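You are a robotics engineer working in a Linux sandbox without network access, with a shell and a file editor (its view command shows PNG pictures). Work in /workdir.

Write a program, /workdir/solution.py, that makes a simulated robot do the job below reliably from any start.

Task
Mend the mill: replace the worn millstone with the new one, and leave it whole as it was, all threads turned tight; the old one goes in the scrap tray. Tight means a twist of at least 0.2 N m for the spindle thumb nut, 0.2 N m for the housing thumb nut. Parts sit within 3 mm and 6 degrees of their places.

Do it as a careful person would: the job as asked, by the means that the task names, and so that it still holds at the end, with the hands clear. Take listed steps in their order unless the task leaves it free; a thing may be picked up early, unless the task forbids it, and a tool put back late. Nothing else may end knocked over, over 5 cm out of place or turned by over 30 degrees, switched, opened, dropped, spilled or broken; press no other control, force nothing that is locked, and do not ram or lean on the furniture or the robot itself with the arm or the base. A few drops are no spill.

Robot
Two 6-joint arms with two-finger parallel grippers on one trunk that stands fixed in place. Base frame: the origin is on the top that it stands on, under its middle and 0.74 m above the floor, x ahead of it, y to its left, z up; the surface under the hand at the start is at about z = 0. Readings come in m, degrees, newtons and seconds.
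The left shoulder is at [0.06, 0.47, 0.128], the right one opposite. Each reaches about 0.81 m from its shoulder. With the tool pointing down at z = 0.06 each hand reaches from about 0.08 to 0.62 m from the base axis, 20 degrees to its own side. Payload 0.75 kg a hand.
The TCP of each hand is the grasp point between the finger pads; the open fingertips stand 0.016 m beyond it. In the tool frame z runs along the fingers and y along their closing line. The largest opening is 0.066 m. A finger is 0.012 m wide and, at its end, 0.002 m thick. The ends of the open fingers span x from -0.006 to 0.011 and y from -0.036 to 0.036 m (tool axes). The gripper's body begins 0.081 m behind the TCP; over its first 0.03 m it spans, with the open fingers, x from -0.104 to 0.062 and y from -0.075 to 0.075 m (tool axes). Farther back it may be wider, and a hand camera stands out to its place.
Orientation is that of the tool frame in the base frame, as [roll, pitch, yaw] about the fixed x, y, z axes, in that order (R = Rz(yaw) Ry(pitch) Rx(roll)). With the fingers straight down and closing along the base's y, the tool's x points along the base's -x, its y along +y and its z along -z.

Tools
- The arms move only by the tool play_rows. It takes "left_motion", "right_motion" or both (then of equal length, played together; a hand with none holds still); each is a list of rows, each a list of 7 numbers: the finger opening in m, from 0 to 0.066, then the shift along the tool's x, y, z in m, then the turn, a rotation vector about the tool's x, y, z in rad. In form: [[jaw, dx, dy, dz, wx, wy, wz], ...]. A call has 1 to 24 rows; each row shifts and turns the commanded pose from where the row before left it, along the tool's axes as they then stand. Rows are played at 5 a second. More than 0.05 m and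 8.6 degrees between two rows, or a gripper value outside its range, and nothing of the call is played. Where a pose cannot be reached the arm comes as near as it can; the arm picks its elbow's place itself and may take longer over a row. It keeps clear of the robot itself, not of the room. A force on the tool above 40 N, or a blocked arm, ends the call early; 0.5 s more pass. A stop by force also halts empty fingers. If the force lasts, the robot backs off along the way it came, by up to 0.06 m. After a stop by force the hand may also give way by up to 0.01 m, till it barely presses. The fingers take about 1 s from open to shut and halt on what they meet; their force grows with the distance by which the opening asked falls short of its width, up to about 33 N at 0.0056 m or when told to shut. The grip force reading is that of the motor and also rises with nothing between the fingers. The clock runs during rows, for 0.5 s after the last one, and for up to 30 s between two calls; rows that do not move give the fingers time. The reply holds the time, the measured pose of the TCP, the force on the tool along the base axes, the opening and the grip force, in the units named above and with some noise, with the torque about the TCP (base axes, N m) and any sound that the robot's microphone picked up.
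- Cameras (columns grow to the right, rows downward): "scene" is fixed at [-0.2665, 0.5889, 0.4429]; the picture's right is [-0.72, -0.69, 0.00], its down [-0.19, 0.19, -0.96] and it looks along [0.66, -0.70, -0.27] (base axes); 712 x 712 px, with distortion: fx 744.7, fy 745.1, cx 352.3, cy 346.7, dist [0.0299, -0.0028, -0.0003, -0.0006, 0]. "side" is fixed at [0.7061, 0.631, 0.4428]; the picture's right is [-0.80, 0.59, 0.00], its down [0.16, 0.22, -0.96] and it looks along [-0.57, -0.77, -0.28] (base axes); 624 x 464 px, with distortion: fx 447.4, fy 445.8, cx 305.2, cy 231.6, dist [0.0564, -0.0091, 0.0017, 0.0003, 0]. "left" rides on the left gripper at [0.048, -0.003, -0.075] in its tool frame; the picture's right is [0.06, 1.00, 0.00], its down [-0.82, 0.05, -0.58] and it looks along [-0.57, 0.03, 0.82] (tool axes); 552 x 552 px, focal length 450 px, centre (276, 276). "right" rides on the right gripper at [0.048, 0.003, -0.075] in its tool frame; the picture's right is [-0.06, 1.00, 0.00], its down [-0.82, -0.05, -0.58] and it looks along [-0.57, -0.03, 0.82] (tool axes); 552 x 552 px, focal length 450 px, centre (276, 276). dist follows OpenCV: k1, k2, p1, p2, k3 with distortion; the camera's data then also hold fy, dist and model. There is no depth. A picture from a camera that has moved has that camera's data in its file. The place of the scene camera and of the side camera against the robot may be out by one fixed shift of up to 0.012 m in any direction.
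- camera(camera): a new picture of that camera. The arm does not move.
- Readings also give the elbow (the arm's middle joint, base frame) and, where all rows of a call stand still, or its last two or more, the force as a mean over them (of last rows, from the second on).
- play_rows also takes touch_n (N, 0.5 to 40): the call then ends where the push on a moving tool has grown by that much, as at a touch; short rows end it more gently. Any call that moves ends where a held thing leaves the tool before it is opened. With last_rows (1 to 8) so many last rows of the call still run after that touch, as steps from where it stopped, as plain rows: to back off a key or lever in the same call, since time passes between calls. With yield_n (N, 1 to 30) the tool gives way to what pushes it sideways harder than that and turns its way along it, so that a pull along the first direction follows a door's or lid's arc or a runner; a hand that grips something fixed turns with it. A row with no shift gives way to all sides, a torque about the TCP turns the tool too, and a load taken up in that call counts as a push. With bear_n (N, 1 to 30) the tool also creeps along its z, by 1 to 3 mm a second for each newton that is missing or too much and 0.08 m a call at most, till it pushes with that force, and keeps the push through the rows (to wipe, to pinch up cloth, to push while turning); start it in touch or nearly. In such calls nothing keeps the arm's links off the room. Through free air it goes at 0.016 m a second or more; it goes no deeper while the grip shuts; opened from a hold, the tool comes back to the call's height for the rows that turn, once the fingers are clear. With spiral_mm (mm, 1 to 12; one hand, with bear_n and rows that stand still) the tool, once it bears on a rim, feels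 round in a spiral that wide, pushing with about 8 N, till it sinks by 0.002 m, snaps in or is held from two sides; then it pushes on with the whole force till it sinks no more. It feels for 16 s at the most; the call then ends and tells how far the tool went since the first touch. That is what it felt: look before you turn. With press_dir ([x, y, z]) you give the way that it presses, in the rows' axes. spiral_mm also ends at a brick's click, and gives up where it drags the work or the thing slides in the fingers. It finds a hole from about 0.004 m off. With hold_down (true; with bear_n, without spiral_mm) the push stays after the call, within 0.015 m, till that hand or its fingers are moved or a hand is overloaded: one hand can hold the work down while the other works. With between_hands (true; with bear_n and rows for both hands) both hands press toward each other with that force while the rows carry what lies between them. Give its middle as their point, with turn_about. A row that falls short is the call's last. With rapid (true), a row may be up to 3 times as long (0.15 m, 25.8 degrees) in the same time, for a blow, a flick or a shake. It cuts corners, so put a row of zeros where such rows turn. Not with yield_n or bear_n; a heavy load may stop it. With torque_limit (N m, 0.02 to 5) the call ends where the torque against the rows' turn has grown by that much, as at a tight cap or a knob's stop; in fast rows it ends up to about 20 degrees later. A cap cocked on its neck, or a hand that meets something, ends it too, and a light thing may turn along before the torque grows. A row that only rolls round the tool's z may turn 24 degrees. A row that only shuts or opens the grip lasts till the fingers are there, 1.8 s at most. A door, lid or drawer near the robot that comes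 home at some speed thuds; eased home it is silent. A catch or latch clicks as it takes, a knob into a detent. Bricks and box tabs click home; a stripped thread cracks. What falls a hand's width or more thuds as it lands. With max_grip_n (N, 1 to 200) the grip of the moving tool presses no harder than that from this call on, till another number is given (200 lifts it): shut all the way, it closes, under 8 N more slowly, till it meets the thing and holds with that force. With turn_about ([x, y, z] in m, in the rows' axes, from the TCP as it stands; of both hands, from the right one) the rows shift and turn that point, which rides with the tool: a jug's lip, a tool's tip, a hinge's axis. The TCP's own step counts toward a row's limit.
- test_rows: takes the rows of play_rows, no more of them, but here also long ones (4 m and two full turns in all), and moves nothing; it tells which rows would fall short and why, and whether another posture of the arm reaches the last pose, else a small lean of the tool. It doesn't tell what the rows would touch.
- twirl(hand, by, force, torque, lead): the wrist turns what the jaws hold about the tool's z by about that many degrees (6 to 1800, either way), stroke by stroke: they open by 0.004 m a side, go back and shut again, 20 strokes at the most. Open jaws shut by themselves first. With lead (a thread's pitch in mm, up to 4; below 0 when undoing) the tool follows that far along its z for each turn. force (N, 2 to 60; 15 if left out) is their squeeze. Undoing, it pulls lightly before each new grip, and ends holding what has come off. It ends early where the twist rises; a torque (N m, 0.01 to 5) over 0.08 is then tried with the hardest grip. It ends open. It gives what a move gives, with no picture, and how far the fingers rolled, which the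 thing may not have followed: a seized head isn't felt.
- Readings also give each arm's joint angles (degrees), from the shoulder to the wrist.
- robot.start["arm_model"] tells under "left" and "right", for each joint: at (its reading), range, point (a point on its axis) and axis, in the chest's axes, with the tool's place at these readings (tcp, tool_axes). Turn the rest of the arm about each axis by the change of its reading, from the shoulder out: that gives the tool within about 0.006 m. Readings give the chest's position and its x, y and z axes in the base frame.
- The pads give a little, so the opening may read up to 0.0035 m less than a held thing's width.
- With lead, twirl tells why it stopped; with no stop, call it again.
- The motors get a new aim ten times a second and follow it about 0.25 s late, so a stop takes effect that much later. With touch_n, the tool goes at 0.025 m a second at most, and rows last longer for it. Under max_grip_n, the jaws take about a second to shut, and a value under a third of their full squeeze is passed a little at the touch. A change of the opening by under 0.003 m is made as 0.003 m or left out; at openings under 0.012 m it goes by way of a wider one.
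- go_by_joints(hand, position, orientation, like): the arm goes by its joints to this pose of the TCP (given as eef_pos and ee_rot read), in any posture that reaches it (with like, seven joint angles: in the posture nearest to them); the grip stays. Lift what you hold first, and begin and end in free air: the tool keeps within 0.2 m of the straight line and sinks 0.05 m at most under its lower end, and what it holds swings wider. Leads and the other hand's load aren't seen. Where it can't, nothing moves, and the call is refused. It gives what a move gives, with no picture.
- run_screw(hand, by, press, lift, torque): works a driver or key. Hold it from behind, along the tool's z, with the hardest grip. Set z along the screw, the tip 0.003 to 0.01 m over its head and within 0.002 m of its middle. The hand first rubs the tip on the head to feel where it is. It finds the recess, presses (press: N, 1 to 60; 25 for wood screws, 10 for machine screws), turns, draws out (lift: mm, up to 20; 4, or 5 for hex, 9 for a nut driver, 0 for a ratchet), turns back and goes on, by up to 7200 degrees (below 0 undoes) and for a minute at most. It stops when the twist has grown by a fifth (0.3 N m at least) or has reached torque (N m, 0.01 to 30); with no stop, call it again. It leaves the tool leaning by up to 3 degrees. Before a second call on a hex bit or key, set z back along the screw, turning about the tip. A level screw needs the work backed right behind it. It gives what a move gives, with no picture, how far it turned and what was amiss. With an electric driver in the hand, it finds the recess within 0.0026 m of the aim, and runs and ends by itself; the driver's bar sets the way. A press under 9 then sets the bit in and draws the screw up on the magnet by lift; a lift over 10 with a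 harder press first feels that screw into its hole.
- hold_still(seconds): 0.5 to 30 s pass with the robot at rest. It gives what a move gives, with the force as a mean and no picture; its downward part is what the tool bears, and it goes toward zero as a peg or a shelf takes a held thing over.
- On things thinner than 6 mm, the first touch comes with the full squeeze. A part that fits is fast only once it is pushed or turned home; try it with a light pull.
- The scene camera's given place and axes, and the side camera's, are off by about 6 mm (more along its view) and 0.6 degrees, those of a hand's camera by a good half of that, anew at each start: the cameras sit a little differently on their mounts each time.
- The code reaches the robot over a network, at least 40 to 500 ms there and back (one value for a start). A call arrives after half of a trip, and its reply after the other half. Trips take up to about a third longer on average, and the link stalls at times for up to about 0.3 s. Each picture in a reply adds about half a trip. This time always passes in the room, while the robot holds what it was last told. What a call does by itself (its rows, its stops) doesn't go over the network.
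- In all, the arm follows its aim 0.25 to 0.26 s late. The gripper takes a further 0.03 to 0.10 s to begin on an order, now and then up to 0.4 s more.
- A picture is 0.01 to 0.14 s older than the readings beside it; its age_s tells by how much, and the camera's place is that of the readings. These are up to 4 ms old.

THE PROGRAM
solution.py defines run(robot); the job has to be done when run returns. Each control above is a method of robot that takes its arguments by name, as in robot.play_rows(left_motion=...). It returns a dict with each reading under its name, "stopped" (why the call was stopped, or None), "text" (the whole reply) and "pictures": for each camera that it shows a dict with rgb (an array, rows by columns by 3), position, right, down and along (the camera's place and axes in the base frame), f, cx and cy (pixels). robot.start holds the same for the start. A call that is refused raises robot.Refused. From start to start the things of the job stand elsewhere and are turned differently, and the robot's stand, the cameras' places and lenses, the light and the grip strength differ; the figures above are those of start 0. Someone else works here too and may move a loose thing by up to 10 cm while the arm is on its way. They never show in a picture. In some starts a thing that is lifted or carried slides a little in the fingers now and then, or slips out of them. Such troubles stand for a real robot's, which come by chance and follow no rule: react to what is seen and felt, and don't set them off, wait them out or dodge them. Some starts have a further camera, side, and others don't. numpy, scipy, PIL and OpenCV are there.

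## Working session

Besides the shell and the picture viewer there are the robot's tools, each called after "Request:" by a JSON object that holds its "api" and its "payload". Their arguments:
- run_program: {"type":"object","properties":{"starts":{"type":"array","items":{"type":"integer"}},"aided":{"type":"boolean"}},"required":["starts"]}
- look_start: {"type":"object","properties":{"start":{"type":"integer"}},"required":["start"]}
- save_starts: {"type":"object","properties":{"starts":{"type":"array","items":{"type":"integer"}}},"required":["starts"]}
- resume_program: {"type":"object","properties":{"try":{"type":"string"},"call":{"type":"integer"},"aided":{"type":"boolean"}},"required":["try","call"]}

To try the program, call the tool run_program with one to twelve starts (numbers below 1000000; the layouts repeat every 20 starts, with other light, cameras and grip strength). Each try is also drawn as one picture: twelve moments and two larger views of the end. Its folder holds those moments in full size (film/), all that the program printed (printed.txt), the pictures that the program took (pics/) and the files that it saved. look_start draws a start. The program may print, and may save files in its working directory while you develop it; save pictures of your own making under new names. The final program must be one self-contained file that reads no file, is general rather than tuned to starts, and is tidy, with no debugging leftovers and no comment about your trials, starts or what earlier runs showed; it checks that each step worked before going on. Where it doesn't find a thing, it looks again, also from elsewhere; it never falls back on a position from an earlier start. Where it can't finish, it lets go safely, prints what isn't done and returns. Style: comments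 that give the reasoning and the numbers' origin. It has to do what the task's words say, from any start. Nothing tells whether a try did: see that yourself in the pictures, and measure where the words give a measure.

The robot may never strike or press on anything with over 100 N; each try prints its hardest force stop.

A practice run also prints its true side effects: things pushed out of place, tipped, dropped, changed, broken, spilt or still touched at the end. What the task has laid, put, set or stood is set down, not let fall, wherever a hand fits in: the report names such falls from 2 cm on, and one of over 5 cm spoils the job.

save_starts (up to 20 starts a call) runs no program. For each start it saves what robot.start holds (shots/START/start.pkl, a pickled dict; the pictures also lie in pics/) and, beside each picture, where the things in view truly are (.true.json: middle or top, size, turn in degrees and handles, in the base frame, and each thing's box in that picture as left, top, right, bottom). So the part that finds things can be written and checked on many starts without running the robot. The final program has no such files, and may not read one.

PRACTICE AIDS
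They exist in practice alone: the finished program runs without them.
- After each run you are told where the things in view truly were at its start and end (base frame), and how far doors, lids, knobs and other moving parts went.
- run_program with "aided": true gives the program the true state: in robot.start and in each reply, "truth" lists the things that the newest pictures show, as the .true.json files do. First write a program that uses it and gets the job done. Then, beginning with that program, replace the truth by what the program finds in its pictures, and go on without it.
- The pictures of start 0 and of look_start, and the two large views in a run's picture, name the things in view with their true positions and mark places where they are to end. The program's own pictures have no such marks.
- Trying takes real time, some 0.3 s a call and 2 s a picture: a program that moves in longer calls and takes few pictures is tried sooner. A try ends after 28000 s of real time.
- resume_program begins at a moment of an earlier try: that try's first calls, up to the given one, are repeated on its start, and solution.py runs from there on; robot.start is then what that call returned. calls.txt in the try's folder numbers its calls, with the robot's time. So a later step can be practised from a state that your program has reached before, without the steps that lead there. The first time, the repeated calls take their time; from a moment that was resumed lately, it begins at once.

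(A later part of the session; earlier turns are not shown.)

```bash
cd /workdir; ls . src dev runs; wc -l src/* dev/*.py; cat src/a_geometry.py src/b_vision.py
```

```text
.:
dev
pics
runs
shots
solution.py
src
start0

dev:
__pycache__
all_scene.png
all_side.png
ba.py
ba2.py
build.py
crop.py
fake.py
fits1.pkl
fits3.pkl
harness.py
kin.py
lib.py
m.png
m1.png
model0.py
mont.py
show.py
t1.py
t10.py
t11.py
t12.py
t2.py
t3.py
t4.py
t5.py
t6.py
t7.py
t8.py
t9.py
v0.py
x1.py
x2.py
x3.py
x4.py
xc.py
xd.py
z1.png
z2.png

runs:
002_start0
003_start0
003_start15
003_start2
003_start9
004_start2
004_start3
005_start0
006_start0
007_start0
008_start0

src:
a_geometry.py
b_vision.py
c_shapes.py
d_arm.py
e_bench.py
f_job.py
   96 src/a_geometry.py
  181 src/b_vision.py
   99 src/c_shapes.py
  216 src/d_arm.py
  157 src/e_bench.py
   81 src/f_job.py
   27 dev/ba.py
   48 dev/ba2.py
    7 dev/build.py
   18 dev/crop.py
   15 dev/fake.py
   52 dev/harness.py
   26 dev/kin.py
   16 dev/lib.py
   27 dev/model0.py
   13 dev/mont.py
   19 dev/show.py
   21 dev/t1.py
   20 dev/t10.py
   23 dev/t11.py
   32 dev/t12.py
   23 dev/t2.py
   52 dev/t3.py
   14 dev/t4.py
   31 dev/t5.py
   26 dev/t6.py
   12 dev/t7.py
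   21 dev/t8.py
   16 dev/t9.py
  153 dev/v0.py
   52 dev/x1.py
   21 dev/x2.py
   24 dev/x3.py
   25 dev/x4.py
   69 dev/xc.py
   53 dev/xd.py
 1786 total
import cv2
import numpy as np
from scipy.spatial import ConvexHull
from scipy.spatial.transform import Rotation

norm = np.linalg.norm


# ---------------------------------------------------------------- poses (4 x 4)

def turn(vector):
    return Rotation.from_rotvec(vector).as_matrix()


def frame(place=(0, 0, 0), axes=None):
    T = np.eye(4)
    T[:3, 3] = place
    if axes is not None:
        T[:3, :3] = axes
    return T


def inv(T):
    return frame(-T[:3, :3].T @ T[:3, 3], T[:3, :3].T)


def apply(T, points):
    return np.asarray(points) @ T[:3, :3].T + T[:3, 3]


def twist(T):
    """A pose as six numbers, shift and rotation vector; nudge is the way back."""
    return np.r_[T[:3, 3], Rotation.from_matrix(T[:3, :3]).as_rotvec()]


def nudge(x):
    return frame(x[:3], turn(x[3:]))


def gap(T, U):
    """Shift and turn that lead from U to T, in the axes that both are given in."""
    return twist(frame(T[:3, 3] - U[:3, 3], T[:3, :3] @ U[:3, :3].T))


def moved(T, x):
    return frame(T[:3, 3] + x[:3], turn(x[3:]) @ T[:3, :3])


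def raised(T, height):
    return frame((0, 0, height)) @ T


def spin(angle):
    return frame(axes=turn((0, 0, angle)))


def heading(T):
    return np.arctan2(T[1, 0] - T[0, 1], T[0, 0] + T[1, 1])


def facing(T):
    """The yaw of a tool pose, as downward takes it."""
    return np.arctan2(-T[0, 1], T[1, 1])


def tilt(T):
    return np.arccos(np.clip(T[2, 2], -1, 1))


def wrap(angle, period=2 * np.pi):
    return (angle + period / 2) % period - period / 2


def downward(place, yaw, lean=0.):
    """Tool pose with the fingers down, their tips leaning out towards yaw."""
    return frame(place, turn((0, 0, yaw)) @ turn((0, -lean, 0)) @ np.diag([-1., 1, -1]))


def spread(shift, angle):
    """Covariance of a pose from standard deviations in m and degrees."""
    return np.diag(np.r_[np.ones(3) * shift, np.radians(np.ones(3) * angle)] ** 2)


def grid(reach, step, axes=np.eye(3)):
    """Shifts on a square grid in the plane of the first two of these axes."""
    marks = np.linspace(-reach, reach, 2 * int(round(reach / step)) + 1)
    return np.array(np.meshgrid(marks, marks)).reshape(2, -1).T @ axes[:3, :2].T


def carried(doubt, T):
    """The covariance of a frame's pose, in the own axes of something that rides on it at T."""
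    R = T[:3, :3].T
    A = np.block([[R, R @ np.cross(T[:3, 3], np.eye(3))], [np.zeros((3, 3)), R]])
    return A @ doubt @ A.T


# ---------------------------------------------------------------- finding outlines in pictures

def shade(rgb):
    """Log brightness and two log colour ratios: their steps at an edge hardly
    depend on the light or on a camera's colour cast."""
    log = np.log(np.asarray(rgb, np.float32) + 20)
    return np.stack([0.35 * log.mean(-1), log[..., 0] - log[..., 1],
                     0.8 * (log[..., 1] - log[..., 2])], -1)


SHADES = {name: shade(rgb) for name, rgb in dict(
    wood=(230, 170, 100), green=(70, 120, 75), grey=(190, 170, 145), white=(225, 205, 175),
    black=(50, 40, 35), stone=(235, 205, 155), worn=(150, 100, 60), red=(200, 45, 35),
    brass=(160, 105, 15), steel=(200, 185, 165)).items()}


class Piece:
    """A convex piece of a thing. A 'solid' shows its outline and hides what is behind
    it, a 'screen' only hides; a 'face' is a bright top, a 'hole' a dark opening, and a
    'throat' a hole deep inside a hollow thing."""

    def __init__(self, points, colour, kind='solid', weight=1.):
        self.points, self.colour, self.kind, self.weight = points, colour, kind, weight
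        self.planes = None
        if kind in ('solid', 'screen'):
            planes = ConvexHull(points).equations
            self.planes = planes[np.unique(np.round(planes, 4), axis=0, return_index=True)[1]]

    def distance(self, points):
        """About how far each point lies outside the piece."""
        return (points @ self.planes[:, :3].T + self.planes[:, 3]).max(1)

    def depth(self, T, rays):
        """Depth at which rays from the camera enter the piece, which lies at T."""
        normals = self.planes[:, :3] @ T[:3, :3].T
        slope = rays @ normals.T
        slope[np.abs(slope) < 1e-12] = 1e-12
        depth = (normals @ T[:3, 3] - self.planes[:, 3]) / slope
        enter = np.where(slope < 0, depth, 0).max(1)
        leave = np.where(slope > 0, depth, np.inf).min(1)
        return np.where(enter < leave, enter, np.inf)


class View:
    """A hand camera's picture. All poses in here are in the camera's frame."""

    def __init__(self, picture):
        self.rgb, self.f = picture['rgb'], picture['f']
        self.centre = np.array([picture['cx'], picture['cy']]) - 0.5
        self.size = np.array(self.rgb.shape[1::-1])
        self.shades = shade(cv2.GaussianBlur(self.rgb.astype(np.float32), (0, 0), 0.8))
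        self.slopes = {}

    def pixels(self, points):
        return points[..., :2] / np.maximum(points[..., 2:], 1e-3) * self.f + self.centre

    def rays(self, uv):
        return np.concatenate([(uv - self.centre) / self.f, np.ones(uv.shape[:-1] + (1,))], -1)

    def inside(self, uv, margin=4):
        return ((uv > margin) & (uv < self.size - 1 - margin)).all(-1)

    def sample(self, uv, image=None):
        uv = uv.astype(np.float32)
        return cv2.remap(self.shades if image is None else image, uv[..., 0], uv[..., 1],
                         cv2.INTER_LINEAR, borderMode=cv2.BORDER_REPLICATE)

    def outline(self, piece, T, spacing):
        """Points along the piece's outline, and the outward direction in the picture."""
        corners = apply(T, piece.points)
        if corners[:, 2].min() < 0.008:
            return np.zeros((0, 3)), np.zeros((0, 2))
        uv = self.pixels(corners)
        i = cv2.convexHull(uv.astype(np.float32), returnPoints=False)[:, 0]
        j = np.roll(i, -1)
        sides = uv[j] - uv[i]
        lengths = norm(sides, axis=1) + 1e-9
        ends = np.r_[0, np.cumsum(lengths)]
        count = int(np.clip(ends[-1] / spacing, 14, 900))
        along = (np.arange(count) + 0.5) * ends[-1] / count
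        k = np.searchsorted(ends, along) - 1
        i, j, t = i[k], j[k], (along - ends[k]) / lengths[k]
        t = (t * corners[i, 2] / (t * corners[i, 2] + (1 - t) * corners[j, 2]))[:, None]
        points = piece.points[i] * (1 - t) + piece.points[j] * t
        outward = sides[k, ::-1] * (1, -1) / lengths[k, None]
        outward *= np.sign(((uv[i] - uv.mean(0)) * outward).sum())
        seen = self.inside(self.pixels(apply(T, points)))
        return points[seen], outward[seen]

    def edges(self, pieces, T, others=(), spacing=5):
        """The visible part of the pieces' outlines: points, outward directions, the change
        of shade to expect across them, and weights. others are (piece, pose) pairs."""
        shown = [p for p in pieces if p.kind != 'screen']
        outlines = [self.outline(p, T, spacing) for p in shown]
        points, outward = (np.vstack(part) for part in zip(*outlines))
        owner = np.repeat(np.arange(len(shown)), [len(o[0]) for o in outlines])
        solids = [(p, U) for p, U in [(p, T) for p in pieces] + list(others)
                  if p.planes is not None]
        depth = apply(T, points)[:, 2]
        uv = self.pixels(apply(T, points))
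        on, outside, within = (
            np.array([p.depth(U, self.rays(uv + step * outward)) for p, U in solids])
            for step in (0, 3, -3))
        own = np.array([[p is q and U is T for q in shown] for p, U in solids])[:, owner]
        colours = np.array([p.colour for p, _ in solids] + ['wood'])
        for k, piece in enumerate(shown):
            if piece.kind == 'throat':
                own[np.ix_(colours[:-1] == piece.colour, owner == k)] = True
        keep = np.where(own, np.inf, on).min(0) > depth - 0.0008
        keep &= np.where(own, np.inf, np.minimum(outside, within)).min(0) > depth - 0.008
        behind = np.where(np.isfinite(outside.min(0)), outside.argmin(0), -1)
        change = np.array([SHADES[c] for c in colours])[behind]
        for k, piece in enumerate(shown):
            mine = owner == k
            alike = colours[behind[mine]] == piece.colour
            if piece.kind == 'solid':
                change[mine] -= SHADES[piece.colour]
                keep[mine] &= ~alike
            elif piece.kind == 'face':
                change[mine] = (-1, 0, 0)
                keep[mine] &= alike & (outside[:, mine].min(0) < depth[mine] + 0.008)
            else:
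                change[mine] = (1, 0, 0)
        change = change[keep] / norm(change[keep], axis=1, keepdims=True)
        weights = np.array([p.weight for p in shown])[owner[keep]]
        return points[keep], outward[keep], change, weights

    def scan(self, pieces, T, others, shifts, blur=2.5):
        """Tries the outline at each of many shifts. Returns the pose at which the picture
        steps most as expected along it, and a score from 0 to 1."""
        if blur not in self.slopes:
            soft = cv2.GaussianBlur(self.shades, (0, 0), blur) * blur / 8
            self.slopes[blur] = cv2.Sobel(soft, -1, 1, 0), cv2.Sobel(soft, -1, 0, 1)
        points, outward, change, _ = self.edges(pieces, T, others, spacing=8)
        if len(points) < 12:
            return T, 0.
        uv = self.pixels(apply(T, points) + shifts[:, None])
        slope = sum(self.sample(uv, s) * outward[:, k:k + 1] for k, s in enumerate(self.slopes[blur]))
        scores = (np.clip((slope * change).sum(-1) / 0.05, 0, 1) * self.inside(uv)).mean(1)
        return frame(shifts[scores.argmax()]) @ T, scores.max()

    def crossings(self, uv, outward, change, reach):
        """Places and strengths of the edges on a short line across each outline point."""
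        steps = np.arange(-reach - 2., reach + 3)
        line = uv[:, None] + steps[:, None] * outward[:, None]
        aside = (outward[:, ::-1] * (1, -1))[:, None]
        shades = sum(self.sample(line + k * aside) for k in (-1.5, 0, 1.5)) / 3
        rise = np.einsum('ntc,nc->nt', shades[:, 2:] - shades[:, :-2], change)
        before, mid, after = rise[:, :-2], rise[:, 1:-1], rise[:, 2:]
        peak = (mid >= before) & (mid > after) & (mid > 0.025) & (mid > 0.35 * rise.max(1)[:, None])
        fine = 0.5 * (before - after) / np.minimum(before - 2 * mid + after, -1e-9)
        return steps[2:-2] + np.clip(fine, -0.5, 0.5), np.where(peak, mid, 0)

    def fit(self, pieces, T, doubt, others=(), prior=None, reaches=(12, 8, 4, 3)):
        """Pulls the outline onto the picture's edges, searching less far (pixels) in each
        round; doubt is the covariance of the prior, in the thing's own axes. Returns the
        pose, its covariance, and the share and number of outline points that found an edge."""
        prior = T if prior is None else prior
        stiffness = np.linalg.inv(doubt)
        for reach in reaches:
            points, outward, change, weights = self.edges(pieces, T, others)
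            if len(points) < 12:
                return T, doubt, 0., 0
            uv = self.pixels(apply(T, points))
            places, strengths = self.crossings(uv, outward, change, reach)
            for scale in np.geomspace(0.6 * reach, max(0.6, 0.2 * reach), 5):
                X = apply(T, points)
                miss = places - ((self.pixels(X) - uv) * outward).sum(1)[:, None]
                trust = np.sqrt(np.minimum(strengths / 0.3, 1)) / (1 + (miss / scale) ** 2) ** 2
                best = np.arange(len(points)), trust.argmax(1)
                miss, trust = miss[best], trust[best] * weights / max(1.5, 2 * scale) ** 2
                push = np.c_[outward, -(outward * X[:, :2]).sum(1) / X[:, 2]] * self.f / X[:, 2:]
                push = push @ T[:3, :3]
                J = np.c_[push, np.cross(points, push)]
                total = J.T @ (J * trust[:, None]) + stiffness
                pull = J.T @ (trust * miss) - stiffness @ twist(inv(prior) @ T)
                T = T @ nudge(np.linalg.solve(total, pull))
        found = (trust > 0) & (np.abs(miss) < np.maximum(1.5, 0.0004 * self.f / X[:, 2]))
        return T, np.linalg.inv(total), np.average(found, weights=weights), found.sum()
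```

```bash
cd /workdir; cat src/c_shapes.py src/d_arm.py
```

```text
# ---------------------------------------------------------------- the things
# Sizes were measured from hand camera pictures. The mill's frame has its origin on
# the table under the spindle, y along the two studs and x away from the robot.

BOARD = 0.014       # top of the work board
STUD = 0.076        # from the spindle to each stud


def ring(radius, z, y=0.):
    angles = np.arange(40) * np.pi / 20
    return np.c_[radius * np.cos(angles), y + radius * np.sin(angles), np.full(40, z)]


def lathe(*profile, y=0.):
    return np.vstack([ring(radius, z, y) for radius, z in profile])


def rod(radius, low, high, y=0.):
    return lathe((radius, low), (radius, high), y=y)


def block(low, high, radius=1e-4):
    """A box with rounded edges."""
    ways = np.array([w for w in np.ndindex(3, 3, 3) if max(w) == 2], float)
    ways *= radius / norm(ways, axis=1, keepdims=True)
    return np.vstack([np.where(side, high, low) + (ways - radius) * (2 * np.array(side) - 1)
                      for side in np.ndindex(2, 2, 2)])


def fingers(opening, kind='screen'):
    """The two fingers in the tool frame; as a screen they are given a safety margin."""
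    margin = 0.0012 if kind == 'screen' else 0.
    corners = ((0.0049, -margin, 0.016), (0.0049, 0.0015 + margin, 0.016),
               (0.0236, 0.0042 - margin, -0.045), (0.0158, 0.0317 + margin, -0.045))
    return [Piece(np.array([(0.0034 + x * (width + margin), side * (opening / 2 + y), z + margin)
                            for x in (1, -1) for width, y, z in corners]), 'black', kind)
            for side in (1, -1)]


def hand_points(opening):
    """Points on the fingers and on the underside of the gripper's body, for keeping clear."""
    points = [grid(1, 1 / 8) * (0.083, 0.075, 0) + (-0.021, 0, -0.081)]
    for finger in fingers(opening, 'solid'):
        tips, roots = finger.points[[0, 1, 4, 5]], finger.points[[2, 3, 6, 7]]
        points += [tips + (roots - tips) * t for t in np.linspace(0, 1.5, 10)]
    return np.vstack(points)


def pin(radius, low, high, y=0.):
    return Piece(lathe((radius, low), (radius, high - 0.0015), (radius - 0.0008, high), y=y), 'steel')


def wheel(colour, radius, bore, low, high):
    return [Piece(rod(radius, low, high), colour), Piece(ring(radius, high), colour, 'face'),
            Piece(ring(bore, high), colour, 'hole')]


BODY = [Piece(block((-0.0545, -0.0995, 0.016), (0.0545, 0.0995, 0.099), 0.006), 'green'),
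        Piece(rod(0.0219, 0.099, 0.103), 'steel'), pin(0.00375, 0.103, 0.135),
        pin(0.0029, 0.099, 0.119, STUD), pin(0.0029, 0.099, 0.119, -STUD)]
HOUSING = [Piece(np.vstack([rod(0.0399, 0, 0.006), rod(0.0134, 0, 0.006, STUD),
                            rod(0.0134, 0, 0.006, -STUD)]), 'grey'),
           Piece(rod(0.0362, 0.006, 0.036), 'grey'), Piece(rod(0.0252, 0.036, 0.062), 'grey'),
           Piece(ring(0.0179, 0.062), 'grey', 'hole'),
           Piece(ring(0.0039, 0.006, STUD), 'grey', 'hole'),
           Piece(ring(0.0039, 0.006, -STUD), 'grey', 'hole')]
FUNNEL = [Piece(rod(0.017, 0, 0.012), 'white'), Piece(rod(0.0252, 0.012, 0.0217), 'white'),
          Piece(lathe((0.0252, 0.0217), (0.0505, 0.0499), (0.0505, 0.072)), 'white'),
          Piece(ring(0.0505, 0.072), 'white', 'face'), Piece(ring(0.0465, 0.072), 'white', 'hole'),
          Piece(ring(0.0136, 0.022), 'white', 'throat')]
NUT = [Piece(rod(0.0076, 0, 0.0092), 'black')] + wheel('black', 0.01315, 0.0032, 0.0092, 0.020)
SPINDLE_NUT = [Piece(rod(0.0076, 0, 0.0068), 'brass')] + wheel('brass', 0.0132, 0.0041, 0.0068, 0.018)
WORN_STONE = wheel('worn', 0.028, 0.0044, 0, 0.020)
NEW_STONE = wheel('stone', 0.028, 0.0044, 0, 0.020)
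TRAY = [Piece(block(low, high, 0.002), 'red') for low, high in (
    ((-0.047, -0.057, 0), (0.047, 0.057, 0.004)),
    ((-0.049, -0.059, 0.002), (-0.045, 0.059, 0.028)), ((0.045, -0.059, 0.002), (0.049, 0.059, 0.028)),
    ((-0.049, -0.059, 0.002), (0.049, -0.055, 0.028)), ((-0.049, 0.055, 0.002), (0.049, 0.059, 0.028)))]


class Thing:
    """A part, with its origin in the middle of its underside.

    pose is in the mill's frame, or in the tool frame while an arm holds it, or None while it
    is not known. seat is its place in the mill. The fingers take it where it is width wide,
    with the TCP at hold, as [off its axis, up]. On its way in it meets its stud or rim at
    entry above the seat, and slides down to rest above the seat, where a thread begins."""

    def __init__(self, name, pieces, seat=None, width=0., hold=(0, 0), entry=0., rest=0.):
        self.name, self.pieces = name, pieces
        self.width, self.hold, self.entry, self.rest = width, hold, entry, rest
        self.seat = self.pose = None if seat is None else frame(seat)
        self.seated, self.holder = seat is not None, None
        self.points = np.vstack([p.points for p in pieces])
        self.radius = norm(self.points[:, :2], axis=1).max()
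        self.height = self.points[:, 2].max()
        self.round = np.ptp(self.points[:, 1]) < 1.05 * np.ptp(self.points[:, 0])


# ---------------------------------------------------------------- an arm

JOINTS = [0, 1, 3, 4, 5, 6]     # of the seven readings, the third is no real joint
OPEN = 0.066
# Measured by stepping the joints to and fro: each stops this far short of its aim,
FRICTION = np.radians([0.22, 0.6, 0.43, 0.2, 0.25, 0.35])
# and the weight bends it by this much for each metre of lever.
SOFTNESS = np.radians([0, 2.4, 1.5, 0, 1.5, 0])


class Chain:
    """Kinematics in the base frame, from the arm model of the start."""

    def __init__(self, start, hand):
        model, chest = start['arm_model'][hand], np.array(start['chest position'])
        self.zero = np.radians(model['at'])[JOINTS]
        self.limits = np.radians(model['range'])[JOINTS]
        self.points = np.array(model['point'])[JOINTS] + chest
        self.axes = np.array(model['axis'])[JOINTS]
        self.axes /= norm(self.axes, axis=1, keepdims=True)
        self.tool = frame(model['tcp'] + chest, Rotation.from_matrix(
            np.array(model['tool_axes']).T).as_matrix())

    def forward(self, q):
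        """The tool's pose and its Jacobian."""
        G, axes, points = np.eye(4), [], []
        for axis, point, R in zip(self.axes, self.points, turn(self.axes * (q - self.zero)[:, None])):
            axes.append(G[:3, :3] @ axis)
            points.append(apply(G, point))
            G = G @ frame(point - R @ point, R)
        T = G @ self.tool
        return T, np.c_[np.cross(axes, T[:3, 3] - points), axes].T

    def inverse(self, T, q):
        for _ in range(40):
            U, J = self.forward(q)
            error = gap(T, U)
            if np.abs(error).max() < 1e-5:
                break
            step = np.linalg.solve(J.T @ J + 1e-5 * np.eye(6), J.T @ error)
            q = q + step / max(1, 2 * np.abs(step).max())
        return q


class Arm:
    """An arm, moved in the mill's frame.

    The true tool lies millimetres and degrees from the read one, mostly by a fixed offset in
    each joint. Every picture of the mill refines, in a Kalman filter, these offsets, the
    robot's place against the mill, and a small rest that holds only near the present pose."""

    REST = spread(0.0007, 0.2)

    def __init__(self, robot, hand):
        self.robot, self.hand = robot, hand
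        self.side = 1 if hand == 'left' else -1
        self.chain = Chain(robot.start, hand)
        self.wrist = np.sign(self.chain.axes[5] @ self.chain.tool[:3, 2])
        self.note(robot.start)
        self.jaw, self.held = self.opening, None
        self.drag = np.zeros(6)                 # the way each joint last went, -1 to 1
        self.aim = self.q - self.droop(self.q)  # what the motors are believed to aim at
        self.base, self.state = np.eye(4), np.zeros(18)
        self.doubt = np.zeros((18, 18))
        self.doubt[:6, :6] = np.diag(np.radians([1.5, 1.5, 1.5, 2.5, 2, 2.5]) ** 2)
        self.doubt[6:12, 6:12] = spread((0.05, 0.05, 0.002), (0.3, 0.3, 10))
        self.doubt[12:, 12:] = self.REST
        self.learnt_at = self.q
        # The camera's place in the tool frame as the pictures give it, until the fingers tell better.
        self.camera = inv(self.read) @ self.camera_as_read(robot.start['pictures'][hand])
        self.camera_doubt, self.camera_fits = spread(0.003, 0.35), 0

    @staticmethod
    def camera_as_read(picture):
        axes = np.array([picture['right'], picture['down'], picture['along']]).T
        return frame(picture['position'], Rotation.from_matrix(axes).as_matrix())

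    def note(self, reply):
        axes = Rotation.from_euler('xyz', reply[self.hand + '_ee_rot'], degrees=True).as_matrix()
        self.read = frame(reply[self.hand + '_eef_pos'], axes)
        self.q = self.chain.inverse(self.read, np.radians(reply[self.hand + '_joint angles'])[JOINTS])
        self.opening = reply[self.hand + '_opening']
        self.reply = reply

    def placed(self, q, state):
        return nudge(state[6:12]) @ self.base @ self.chain.forward(q + state[:6])[0] @ nudge(state[12:])

    @property
    def pose(self):
        return self.placed(self.q, self.state)

    @property
    def shoulder(self):
        return apply(nudge(self.state[6:12]) @ self.base, self.chain.points[1])

    def bearing(self, place):
        """The direction from the shoulder to a place: the yaw at which the wrist is not rolled."""
        way = np.subtract(place[:2], self.shoulder[:2])
        return np.arctan2(way[1], way[0])

    def joints_for(self, T, q):
        goal = inv(nudge(self.state[6:12]) @ self.base) @ T @ inv(nudge(self.state[12:]))
        return self.chain.inverse(goal, q + self.state[:6]) - self.state[:6]

    def reaches(self, T):
        """True if the pose is reached with the elbow still bent and the joints off their ends."""
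        way = apply(inv(self.base), T[:3, 3]) - self.chain.points[1]
        guess = np.radians([0, 20, 70, 0, 90, 0])
        guess[0] = self.chain.axes[0, 2] * np.arctan2(way[1], way[0])
        q = self.joints_for(T, guess)
        low, high = self.chain.limits.T
        return (np.abs(gap(T, self.placed(q, self.state))).max() < 1e-3 and q[2] > np.radians(24)
                and (q > low + 0.04).all() and (q < high - 0.04).all())

    # ---- learning from pictures

    def expect(self):
        """Where the mill should lie in the camera's frame, and the covariance of that."""
        fade = np.exp(-norm((self.q - self.learnt_at) * (1, 1, 1, 1, 1, 0.3)) / 0.4)
        keep = np.r_[np.ones(12), np.full(6, fade)]
        self.state, self.doubt = self.state * keep, self.doubt * np.outer(keep, keep)
        self.doubt[12:, 12:] += self.REST * max(1 - fade ** 2, 0.05)
        self.learnt_at = self.q
        pose = self.pose
        self.effect = np.array([twist(pose @ inv(self.placed(self.q, self.state + step)))
                                for step in 1e-5 * np.eye(18)]).T / 1e-5
        return inv(pose @ self.camera), self.effect @ self.doubt @ self.effect.T

    def learn(self, mill, doubt):
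        """Takes in the mill's fitted pose and covariance, which already include the prior."""
        prior = self.effect @ self.doubt @ self.effect.T
        gain = self.doubt @ self.effect.T @ np.linalg.inv(prior)
        for _ in range(3):
            self.state = self.state + gain @ twist(self.pose @ self.camera @ mill)
        self.doubt = self.doubt - gain @ (prior - doubt) @ gain.T

    def find_fingers(self, view):
        """Finds how the camera sits on its mount from where the open fingers appear."""
        shape, prior = fingers(self.opening, 'solid'), inv(self.camera)
        start = prior if self.camera_fits else view.scan(shape, prior, (), grid(0.008, 0.0005))[0]
        T, doubt, share, _ = view.fit(shape, start, self.camera_doubt, prior=prior,
                                      reaches=(20, 12, 8, 4, 3))
        if share > 0.6:
            self.camera, self.camera_doubt = inv(T), doubt + spread(0.0002, 0.05)
            self.camera_fits += 1
        return share

    # ---- moving

    def droop(self, q):
        return -SOFTNESS * self.chain.forward(q)[1][2]

    def play(self, rows, **options):
        """Plays rows of six numbers with the present grip. Returns why they stopped, if they did."""
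        for k in range(0, len(rows), 24):
            motion = [[float(self.jaw)] + [float(x) for x in row] for row in rows[k:k + 24]]
            self.note(self.robot.play_rows(**{self.hand + '_motion': motion}, **options))
            if self.reply['stopped']:
                self.lose_aim()
                break
        return self.reply['stopped']

    def lose_aim(self):
        """After a stop or a call that feels its own way, the aim is about where the arm is."""
        self.drag = np.zeros(6)
        self.aim = self.q - self.droop(self.q)

    def go(self, *goals, step=0.03, loaded=False, **options):
        """Moves along straight lines through the goals, slowing down at the last. Each joint is
        aimed ahead by its friction and droop. Unless the tool bears on something, the error
        that is left corrects the belief about the aim, so a second call comes nearer."""
        rows, q, here = [], self.q, self.pose
        aimed = self.chain.forward(self.aim)[0]
        for goal in goals:
            way = gap(goal, here)
            length = max(norm(way[:3]) / step, norm(way[3:]) / 0.11, 1e-6)
            marks = np.linspace(0, 1, int(np.ceil(length)) + 1)[1:]
            if goal is goals[-1]:
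                last = 1 - 1 / len(marks) * np.array([0.4, 0.12, 0])
                marks = np.r_[marks[:-1], last]
            for mark in marks:
                before, q = q, self.joints_for(moved(here, mark * way), q)
                self.drag = np.clip(self.drag + (q - before) / np.radians(0.08), -1, 1)
                self.aim = q - self.droop(q) + FRICTION * self.drag
                before, aimed = aimed, self.chain.forward(self.aim)[0]
                row = twist(inv(before) @ aimed)
                parts = int(max(norm(row[:3]) / 0.048, norm(row[3:]) / 0.145)) + 1
                rows += [row / parts] * parts
            here = goal
        stopped = self.play(rows, **options)
        if not stopped and not loaded:
            self.aim = self.aim + 0.5 * (self.q - q)
        return stopped

    def grip(self, opening):
        self.jaw = opening
        self.play([np.zeros(6)])
        return self.opening

    @property
    def rolled(self):
        """The wrist's roll in degrees, clockwise as seen from above."""
        return np.degrees(self.wrist * self.q[5])

    def roll(self, to, jaw=None, step=23.9, **options):
        """Sets the jaws, then turns the last joint alone to an angle in degrees."""
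        angle = np.radians(to) - self.wrist * self.aim[5]
        count = int(abs(angle) / np.radians(step)) + 1
        rows = [(0, 0, 0, 0, 0, angle / count)] * count
        if jaw is not None:
            self.jaw, rows = jaw, [np.zeros(6)] + rows
        self.aim[5] += self.wrist * angle
        self.drag[5] = np.sign(self.wrist * angle)
        return self.play(rows, **options)
```

```bash
cd /workdir; cat src/e_bench.py src/f_job.py
```

```text
# ---------------------------------------------------------------- what is where

class Trouble(Exception):
    """A step could not be done."""


class Bench:
    """Both arms and all that is known about the things, in the mill's frame."""

    def __init__(self, robot):
        self.robot = robot
        self.left, self.right = self.arms = Arm(robot, 'left'), Arm(robot, 'right')
        self.funnel = Thing('funnel', FUNNEL, (0, 0, 0.149), 0.004, (0.0485, 0.071), 0.012)
        self.nuts = [Thing('housing nut', NUT, (0, y, 0.105), 0.0263, (0, 0.022), 0.014, 0.006)
                     for y in (STUD, -STUD)]
        self.housing = Thing('housing', HOUSING, (0, 0, 0.099), 0.0504, (0, 0.058), 0.020)
        self.spindle_nut = Thing('spindle nut', SPINDLE_NUT, (0, 0, 0.123), 0.0263, (0, 0.021),
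                                 0.012, 0.0075)
        self.worn, self.new = (Thing(name, pieces, (0, 0, 0.103), 0.056, (0, 0.020), 0.032)
                               for name, pieces in (('worn stone', WORN_STONE), ('new stone', NEW_STONE)))
        self.new.pose, self.new.seated = None, False
        self.tray = Thing('scrap tray', TRAY)
        self.things = [self.funnel, *self.nuts, self.housing, self.spindle_nut, self.worn,
                       self.new, self.tray]

    def mill(self, without=None):
        """The pieces of the mill's body and of all that sits in it."""
        return BODY + [Piece(apply(t.seat, p.points), p.colour, p.kind, p.weight)
                       for t in self.things if t.seated and t is not without for p in t.pieces]

    def around(self, arm, without=None):
        """The fingers and the loose things as (piece, pose in the arm's camera) pairs."""
        tool, world = inv(arm.camera), inv(arm.pose @ arm.camera)
        pairs = [(p, tool) for p in fingers(arm.opening)]
        for t in self.things:
            if t is not without and not t.seated and t.pose is not None:
                pose = tool @ t.pose if t.holder is arm else world @ self.where(t)
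                pairs += [(p, pose) for p in t.pieces]
        return pairs

    @staticmethod
    def where(thing):
        return thing.holder.pose @ thing.pose if thing.holder else thing.pose

    def picture(self, arm):
        view = View(self.robot.camera(camera=arm.hand)['pictures'][arm.hand])
        if arm.camera_fits < 3 and arm.opening > 0.06 and not arm.held:
            arm.find_fingers(view)
        return view

    def sight_mill(self, arm, view, without=None):
        """Fits the mill in a picture and lets the arm learn from it. False if it is not seen."""
        pieces, others = self.mill(without), self.around(arm)
        prior, doubt = arm.expect()
        for reach in (0, 0.02):
            start = view.scan(pieces, prior, others, grid(reach, 0.0015))[0] if reach else prior
            T, after, share, count = view.fit(pieces, start, doubt, others, prior, (18, 12, 8, 4, 3))
            if share > 0.5 and count > 40:
                arm.learn(T, after)
                return True
        return False

    def search_mill(self, arm, view):
        """Finds the mill with no idea of its place: tries every turn of it on each large
        green patch. Sets the arm's frame by it."""
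        camera = arm.read @ arm.camera
        green = cv2.morphologyEx((view.shades[..., 1] < -0.12).astype(np.uint8),
                                 cv2.MORPH_OPEN, np.ones((5, 5)))
        _, _, stats, middles = cv2.connectedComponentsWithStats(green)
        pieces, others, tries = self.mill(), [(p, inv(arm.camera)) for p in fingers(arm.opening)], []
        for k in 1 + np.argsort(-stats[1:, cv2.CC_STAT_AREA])[:3]:
            ray = camera[:3, :3] @ view.rays(middles[k])
            place = camera[:3, 3] + ray * (0.075 - camera[2, 3]) / min(ray[2], -1e-3)
            if stats[k, cv2.CC_STAT_AREA] > 1500 and norm(place) < 0.8:
                tries += [view.scan(pieces, inv(camera) @ frame((*place[:2], 0)) @ spin(yaw), others,
                                    grid(0.08, 0.004, inv(camera)), blur=5)
                          for yaw in np.radians(np.arange(-90, 90, 6))]
        fits = [view.fit(pieces, T, spread(0.03, 6), others, reaches=(24, 16, 12, 8, 4, 3))
                for T, _ in sorted(tries, key=lambda t: -t[1])[:5]]
        fits = [f for f in fits if f[2] > 0.6 and f[3] > 120]
        if not fits:
            return False
        T = max(fits, key=lambda f: f[2])[0]
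        if abs(heading(camera @ T)) > np.pi / 2:    # it looks the same when turned half round
            T = T @ spin(np.pi)
        mill = camera @ T
        arm.base = inv(frame((*mill[:2, 3], 0)) @ spin(heading(mill)))
        prior, doubt = arm.expect()
        arm.learn(*view.fit(pieces, T, doubt, others, prior, (4, 3))[:2])
        return True

    def sight_held(self, arm, view):
        """Finds how the thing lies in the fingers. It is expected as it was taken; if it is not
        there it has slid, which it can only do along the pads or round their closing line."""
        thing, tool = arm.held, inv(arm.camera)
        world = inv(arm.pose @ arm.camera)
        others = self.around(arm, thing) + [(p, world) for p in self.mill()]
        loose = (0.003, 4) if thing.hold[0] else (0.0012, 1.5)
        fit = view.fit(thing.pieces, tool @ thing.taken, carried(spread(*loose), thing.taken),
                       others, reaches=(16, 8, 4, 3))
        if fit[2] < 0.6:
            along = grid(0.012, 0.001, tool[:3, [0, 2]])
            starts = [view.scan(thing.pieces, tool @ frame(axes=turn((0, angle, 0))) @ thing.taken,
                                others, along) for angle in np.radians(np.arange(-32, 33, 8))]
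            doubt = carried(spread((0.005, 0.001, 0.005), (3, 8, 3)), thing.taken)
            other = max((view.fit(thing.pieces, T, doubt, others, reaches=(16, 8, 4, 3))
                         for T, _ in sorted(starts, key=lambda s: -s[1])[:3]), key=lambda f: f[2])
            if other[2] > max(fit[2] + 0.12, 0.45):
                fit, thing.taken = other, arm.camera @ other[0]
        if fit[2] > 0.35:
            thing.pose = arm.camera @ fit[0]
        return fit[2]

    def look(self, arm):
        view = self.picture(arm)
        view.held = self.sight_held(arm, view) if arm.held else None
        view.mill = self.sight_mill(arm, view)
        view.world, view.arm = inv(arm.pose @ arm.camera), arm
        return view

    def sight(self, view, thing, guess, reach=0.012):
        """Looks for a thing standing within reach of a guess. Returns its pose and how well it fits."""
        others = self.around(view.arm, thing) + [(p, view.world) for p in self.mill(thing)]
        T = view.scan(thing.pieces, view.world @ guess, others, grid(reach, 0.001, view.world))[0]
        T, _, share, count = view.fit(thing.pieces, T, spread((0.005, 0.005, 0.001), (0.5, 0.5, 8)), others)
        return inv(view.world) @ T, share * (count > 25)

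    # ---- keeping clear

    def clearance(self, points, without=None):
        """How near these points come to the mill or to a thing that lies about."""
        pairs = [(p, np.eye(4)) for p in self.mill(without)]
        pairs += [(p, t.pose) for t in self.things for p in t.pieces
                  if t is not without and not t.seated and not t.holder and t.pose is not None]
        return min(p.distance(apply(inv(T), points)).min() for p, T in pairs if p.planes is not None)

    def travel(self, arm, goal):
        """Goes up, across and down, no higher than it takes to clear everything by 15 mm."""
        points = hand_points(max(arm.opening, arm.jaw))
        if arm.held:
            points = np.vstack([points, apply(arm.held.pose, arm.held.points[::3])])
        here = arm.pose
        for height in np.arange(max(here[2, 3], goal[2, 3]), 0.33, 0.01):
            begin, end = raised(here, height - here[2, 3]), raised(goal, height - goal[2, 3])
            way = gap(end, begin)
            marks = np.linspace(0, 1, int(norm(way[:3]) / 0.02 + norm(way[3:]) / 0.3) + 2)
            if all(self.clearance(apply(moved(begin, t * way), points)) > 0.015 for t in marks):
                break
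        return arm.go(*[T for T in (begin, end) if min(norm(gap(T, U)[:3]) for U in (here, goal)) > 0.002], goal)

    def retire(self, arm):
        """Takes an arm out of the other's way, to its own side."""
        place = (-0.03, 0.36 * arm.side, 0.25)
        if norm(arm.pose[:3, 3] - place) > 0.03:
            self.travel(arm, downward(place, arm.bearing(place)))


# ---------------------------------------------------------------- handling

STROKE = 165    # degrees to either side; the wrist's range ends at 175
TIGHT = 0.35    # N m


class Job(Bench):

    def grip_for(self, thing, pose, yaw, lean):
        """The tool pose that takes a thing which stands at pose."""
        aside = thing.hold[0] * np.array([np.sin(yaw), -np.cos(yaw), 0])
        return downward(pose[:3, 3] + aside + (0, 0, thing.hold[1]), yaw, lean)

    def tool_for(self, arm, pose):
        """The tool pose that brings the held thing to pose; a round one may end turned."""
        thing = arm.held
        if thing.round:
            yaw = arm.bearing(pose[:3, 3])
            pose = pose @ spin(yaw - facing(pose @ inv(thing.pose)))
        return pose @ inv(thing.pose)

    def pick(self, arm, thing, yaw, lean=0.):
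        arm.jaw = min(OPEN, thing.width + 0.03)
        tool = self.grip_for(thing, thing.pose, yaw, lean)
        above = 0.016 + thing.height - thing.hold[1] + 0.012
        self.travel(arm, raised(tool, above + 0.035))
        for height in (above, 0):
            view = self.look(arm)
            pose, share = self.sight(view, thing, thing.pose)
            if share < 0.5:
                raise Trouble('not seen')
            thing.pose = frame(pose[:3, 3]) @ spin(heading(pose))
            tool = self.grip_for(thing, thing.pose, yaw, lean)
            arm.go(raised(tool, height), step=0.012)
        before = arm.pose
        arm.grip(0)
        thing.pose = thing.taken = inv(before) @ thing.pose
        if not thing.hold[0]:
            thing.pose[1, 3] -= apply(thing.pose, (0, 0, thing.hold[1]))[1]
        thing.holder, arm.held, thing.seated = arm, thing, False
        arm.go(raised(arm.pose, 0.02), step=0.01)

    def height(self, thing):
        return (self.where(thing) - thing.seat)[2, 3]

    def insert(self, arm, off=(0, 0)):
        thing = arm.held

        def over(height, aside=(0, 0)):
            return self.tool_for(arm, frame((*aside, height)) @ thing.seat)

        self.travel(arm, over(thing.entry + 0.04))
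        self.look(arm)
        arm.go(over(thing.entry + 0.012), step=0.012)
        self.look(arm)
        places = grid(0.004, 0.0002)[:, :2]
        chance = np.exp(-0.5 * (places ** 2).sum(1) / 0.001 ** 2)
        catch = np.exp(-(np.linalg.norm(places[:, None] - places, axis=2) / 0.0011) ** 4)
        for attempt in range(12):
            aside = places[(catch @ chance).argmax()] + off
            arm.go(over(thing.entry + 0.004, aside), step=0.004)
            arm.go(over(thing.entry - 0.0045, aside), step=0.002, loaded=True)
            if self.height(thing) < thing.entry - 0.0025:
                break
            landed = (self.where(thing) - thing.seat)[:2, 3] - off
            chance *= 1 - 0.9 * np.exp(-(norm(places - landed, axis=1) / 0.0011) ** 4)
        else:
            raise Trouble('no way in')
        while self.height(thing) > thing.rest + 0.001:
            before = self.height(thing)
            arm.go(raised(arm.pose, -min(0.01, before - thing.rest + 0.003)), step=0.003, loaded=True)
            if self.height(thing) > before - 0.001:
                break

    def release(self, arm):
        thing = arm.held
        pose = self.where(thing)
        arm.grip(min(OPEN, thing.width + 0.012))
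        thing.pose, thing.holder, arm.held = pose, None, None
```

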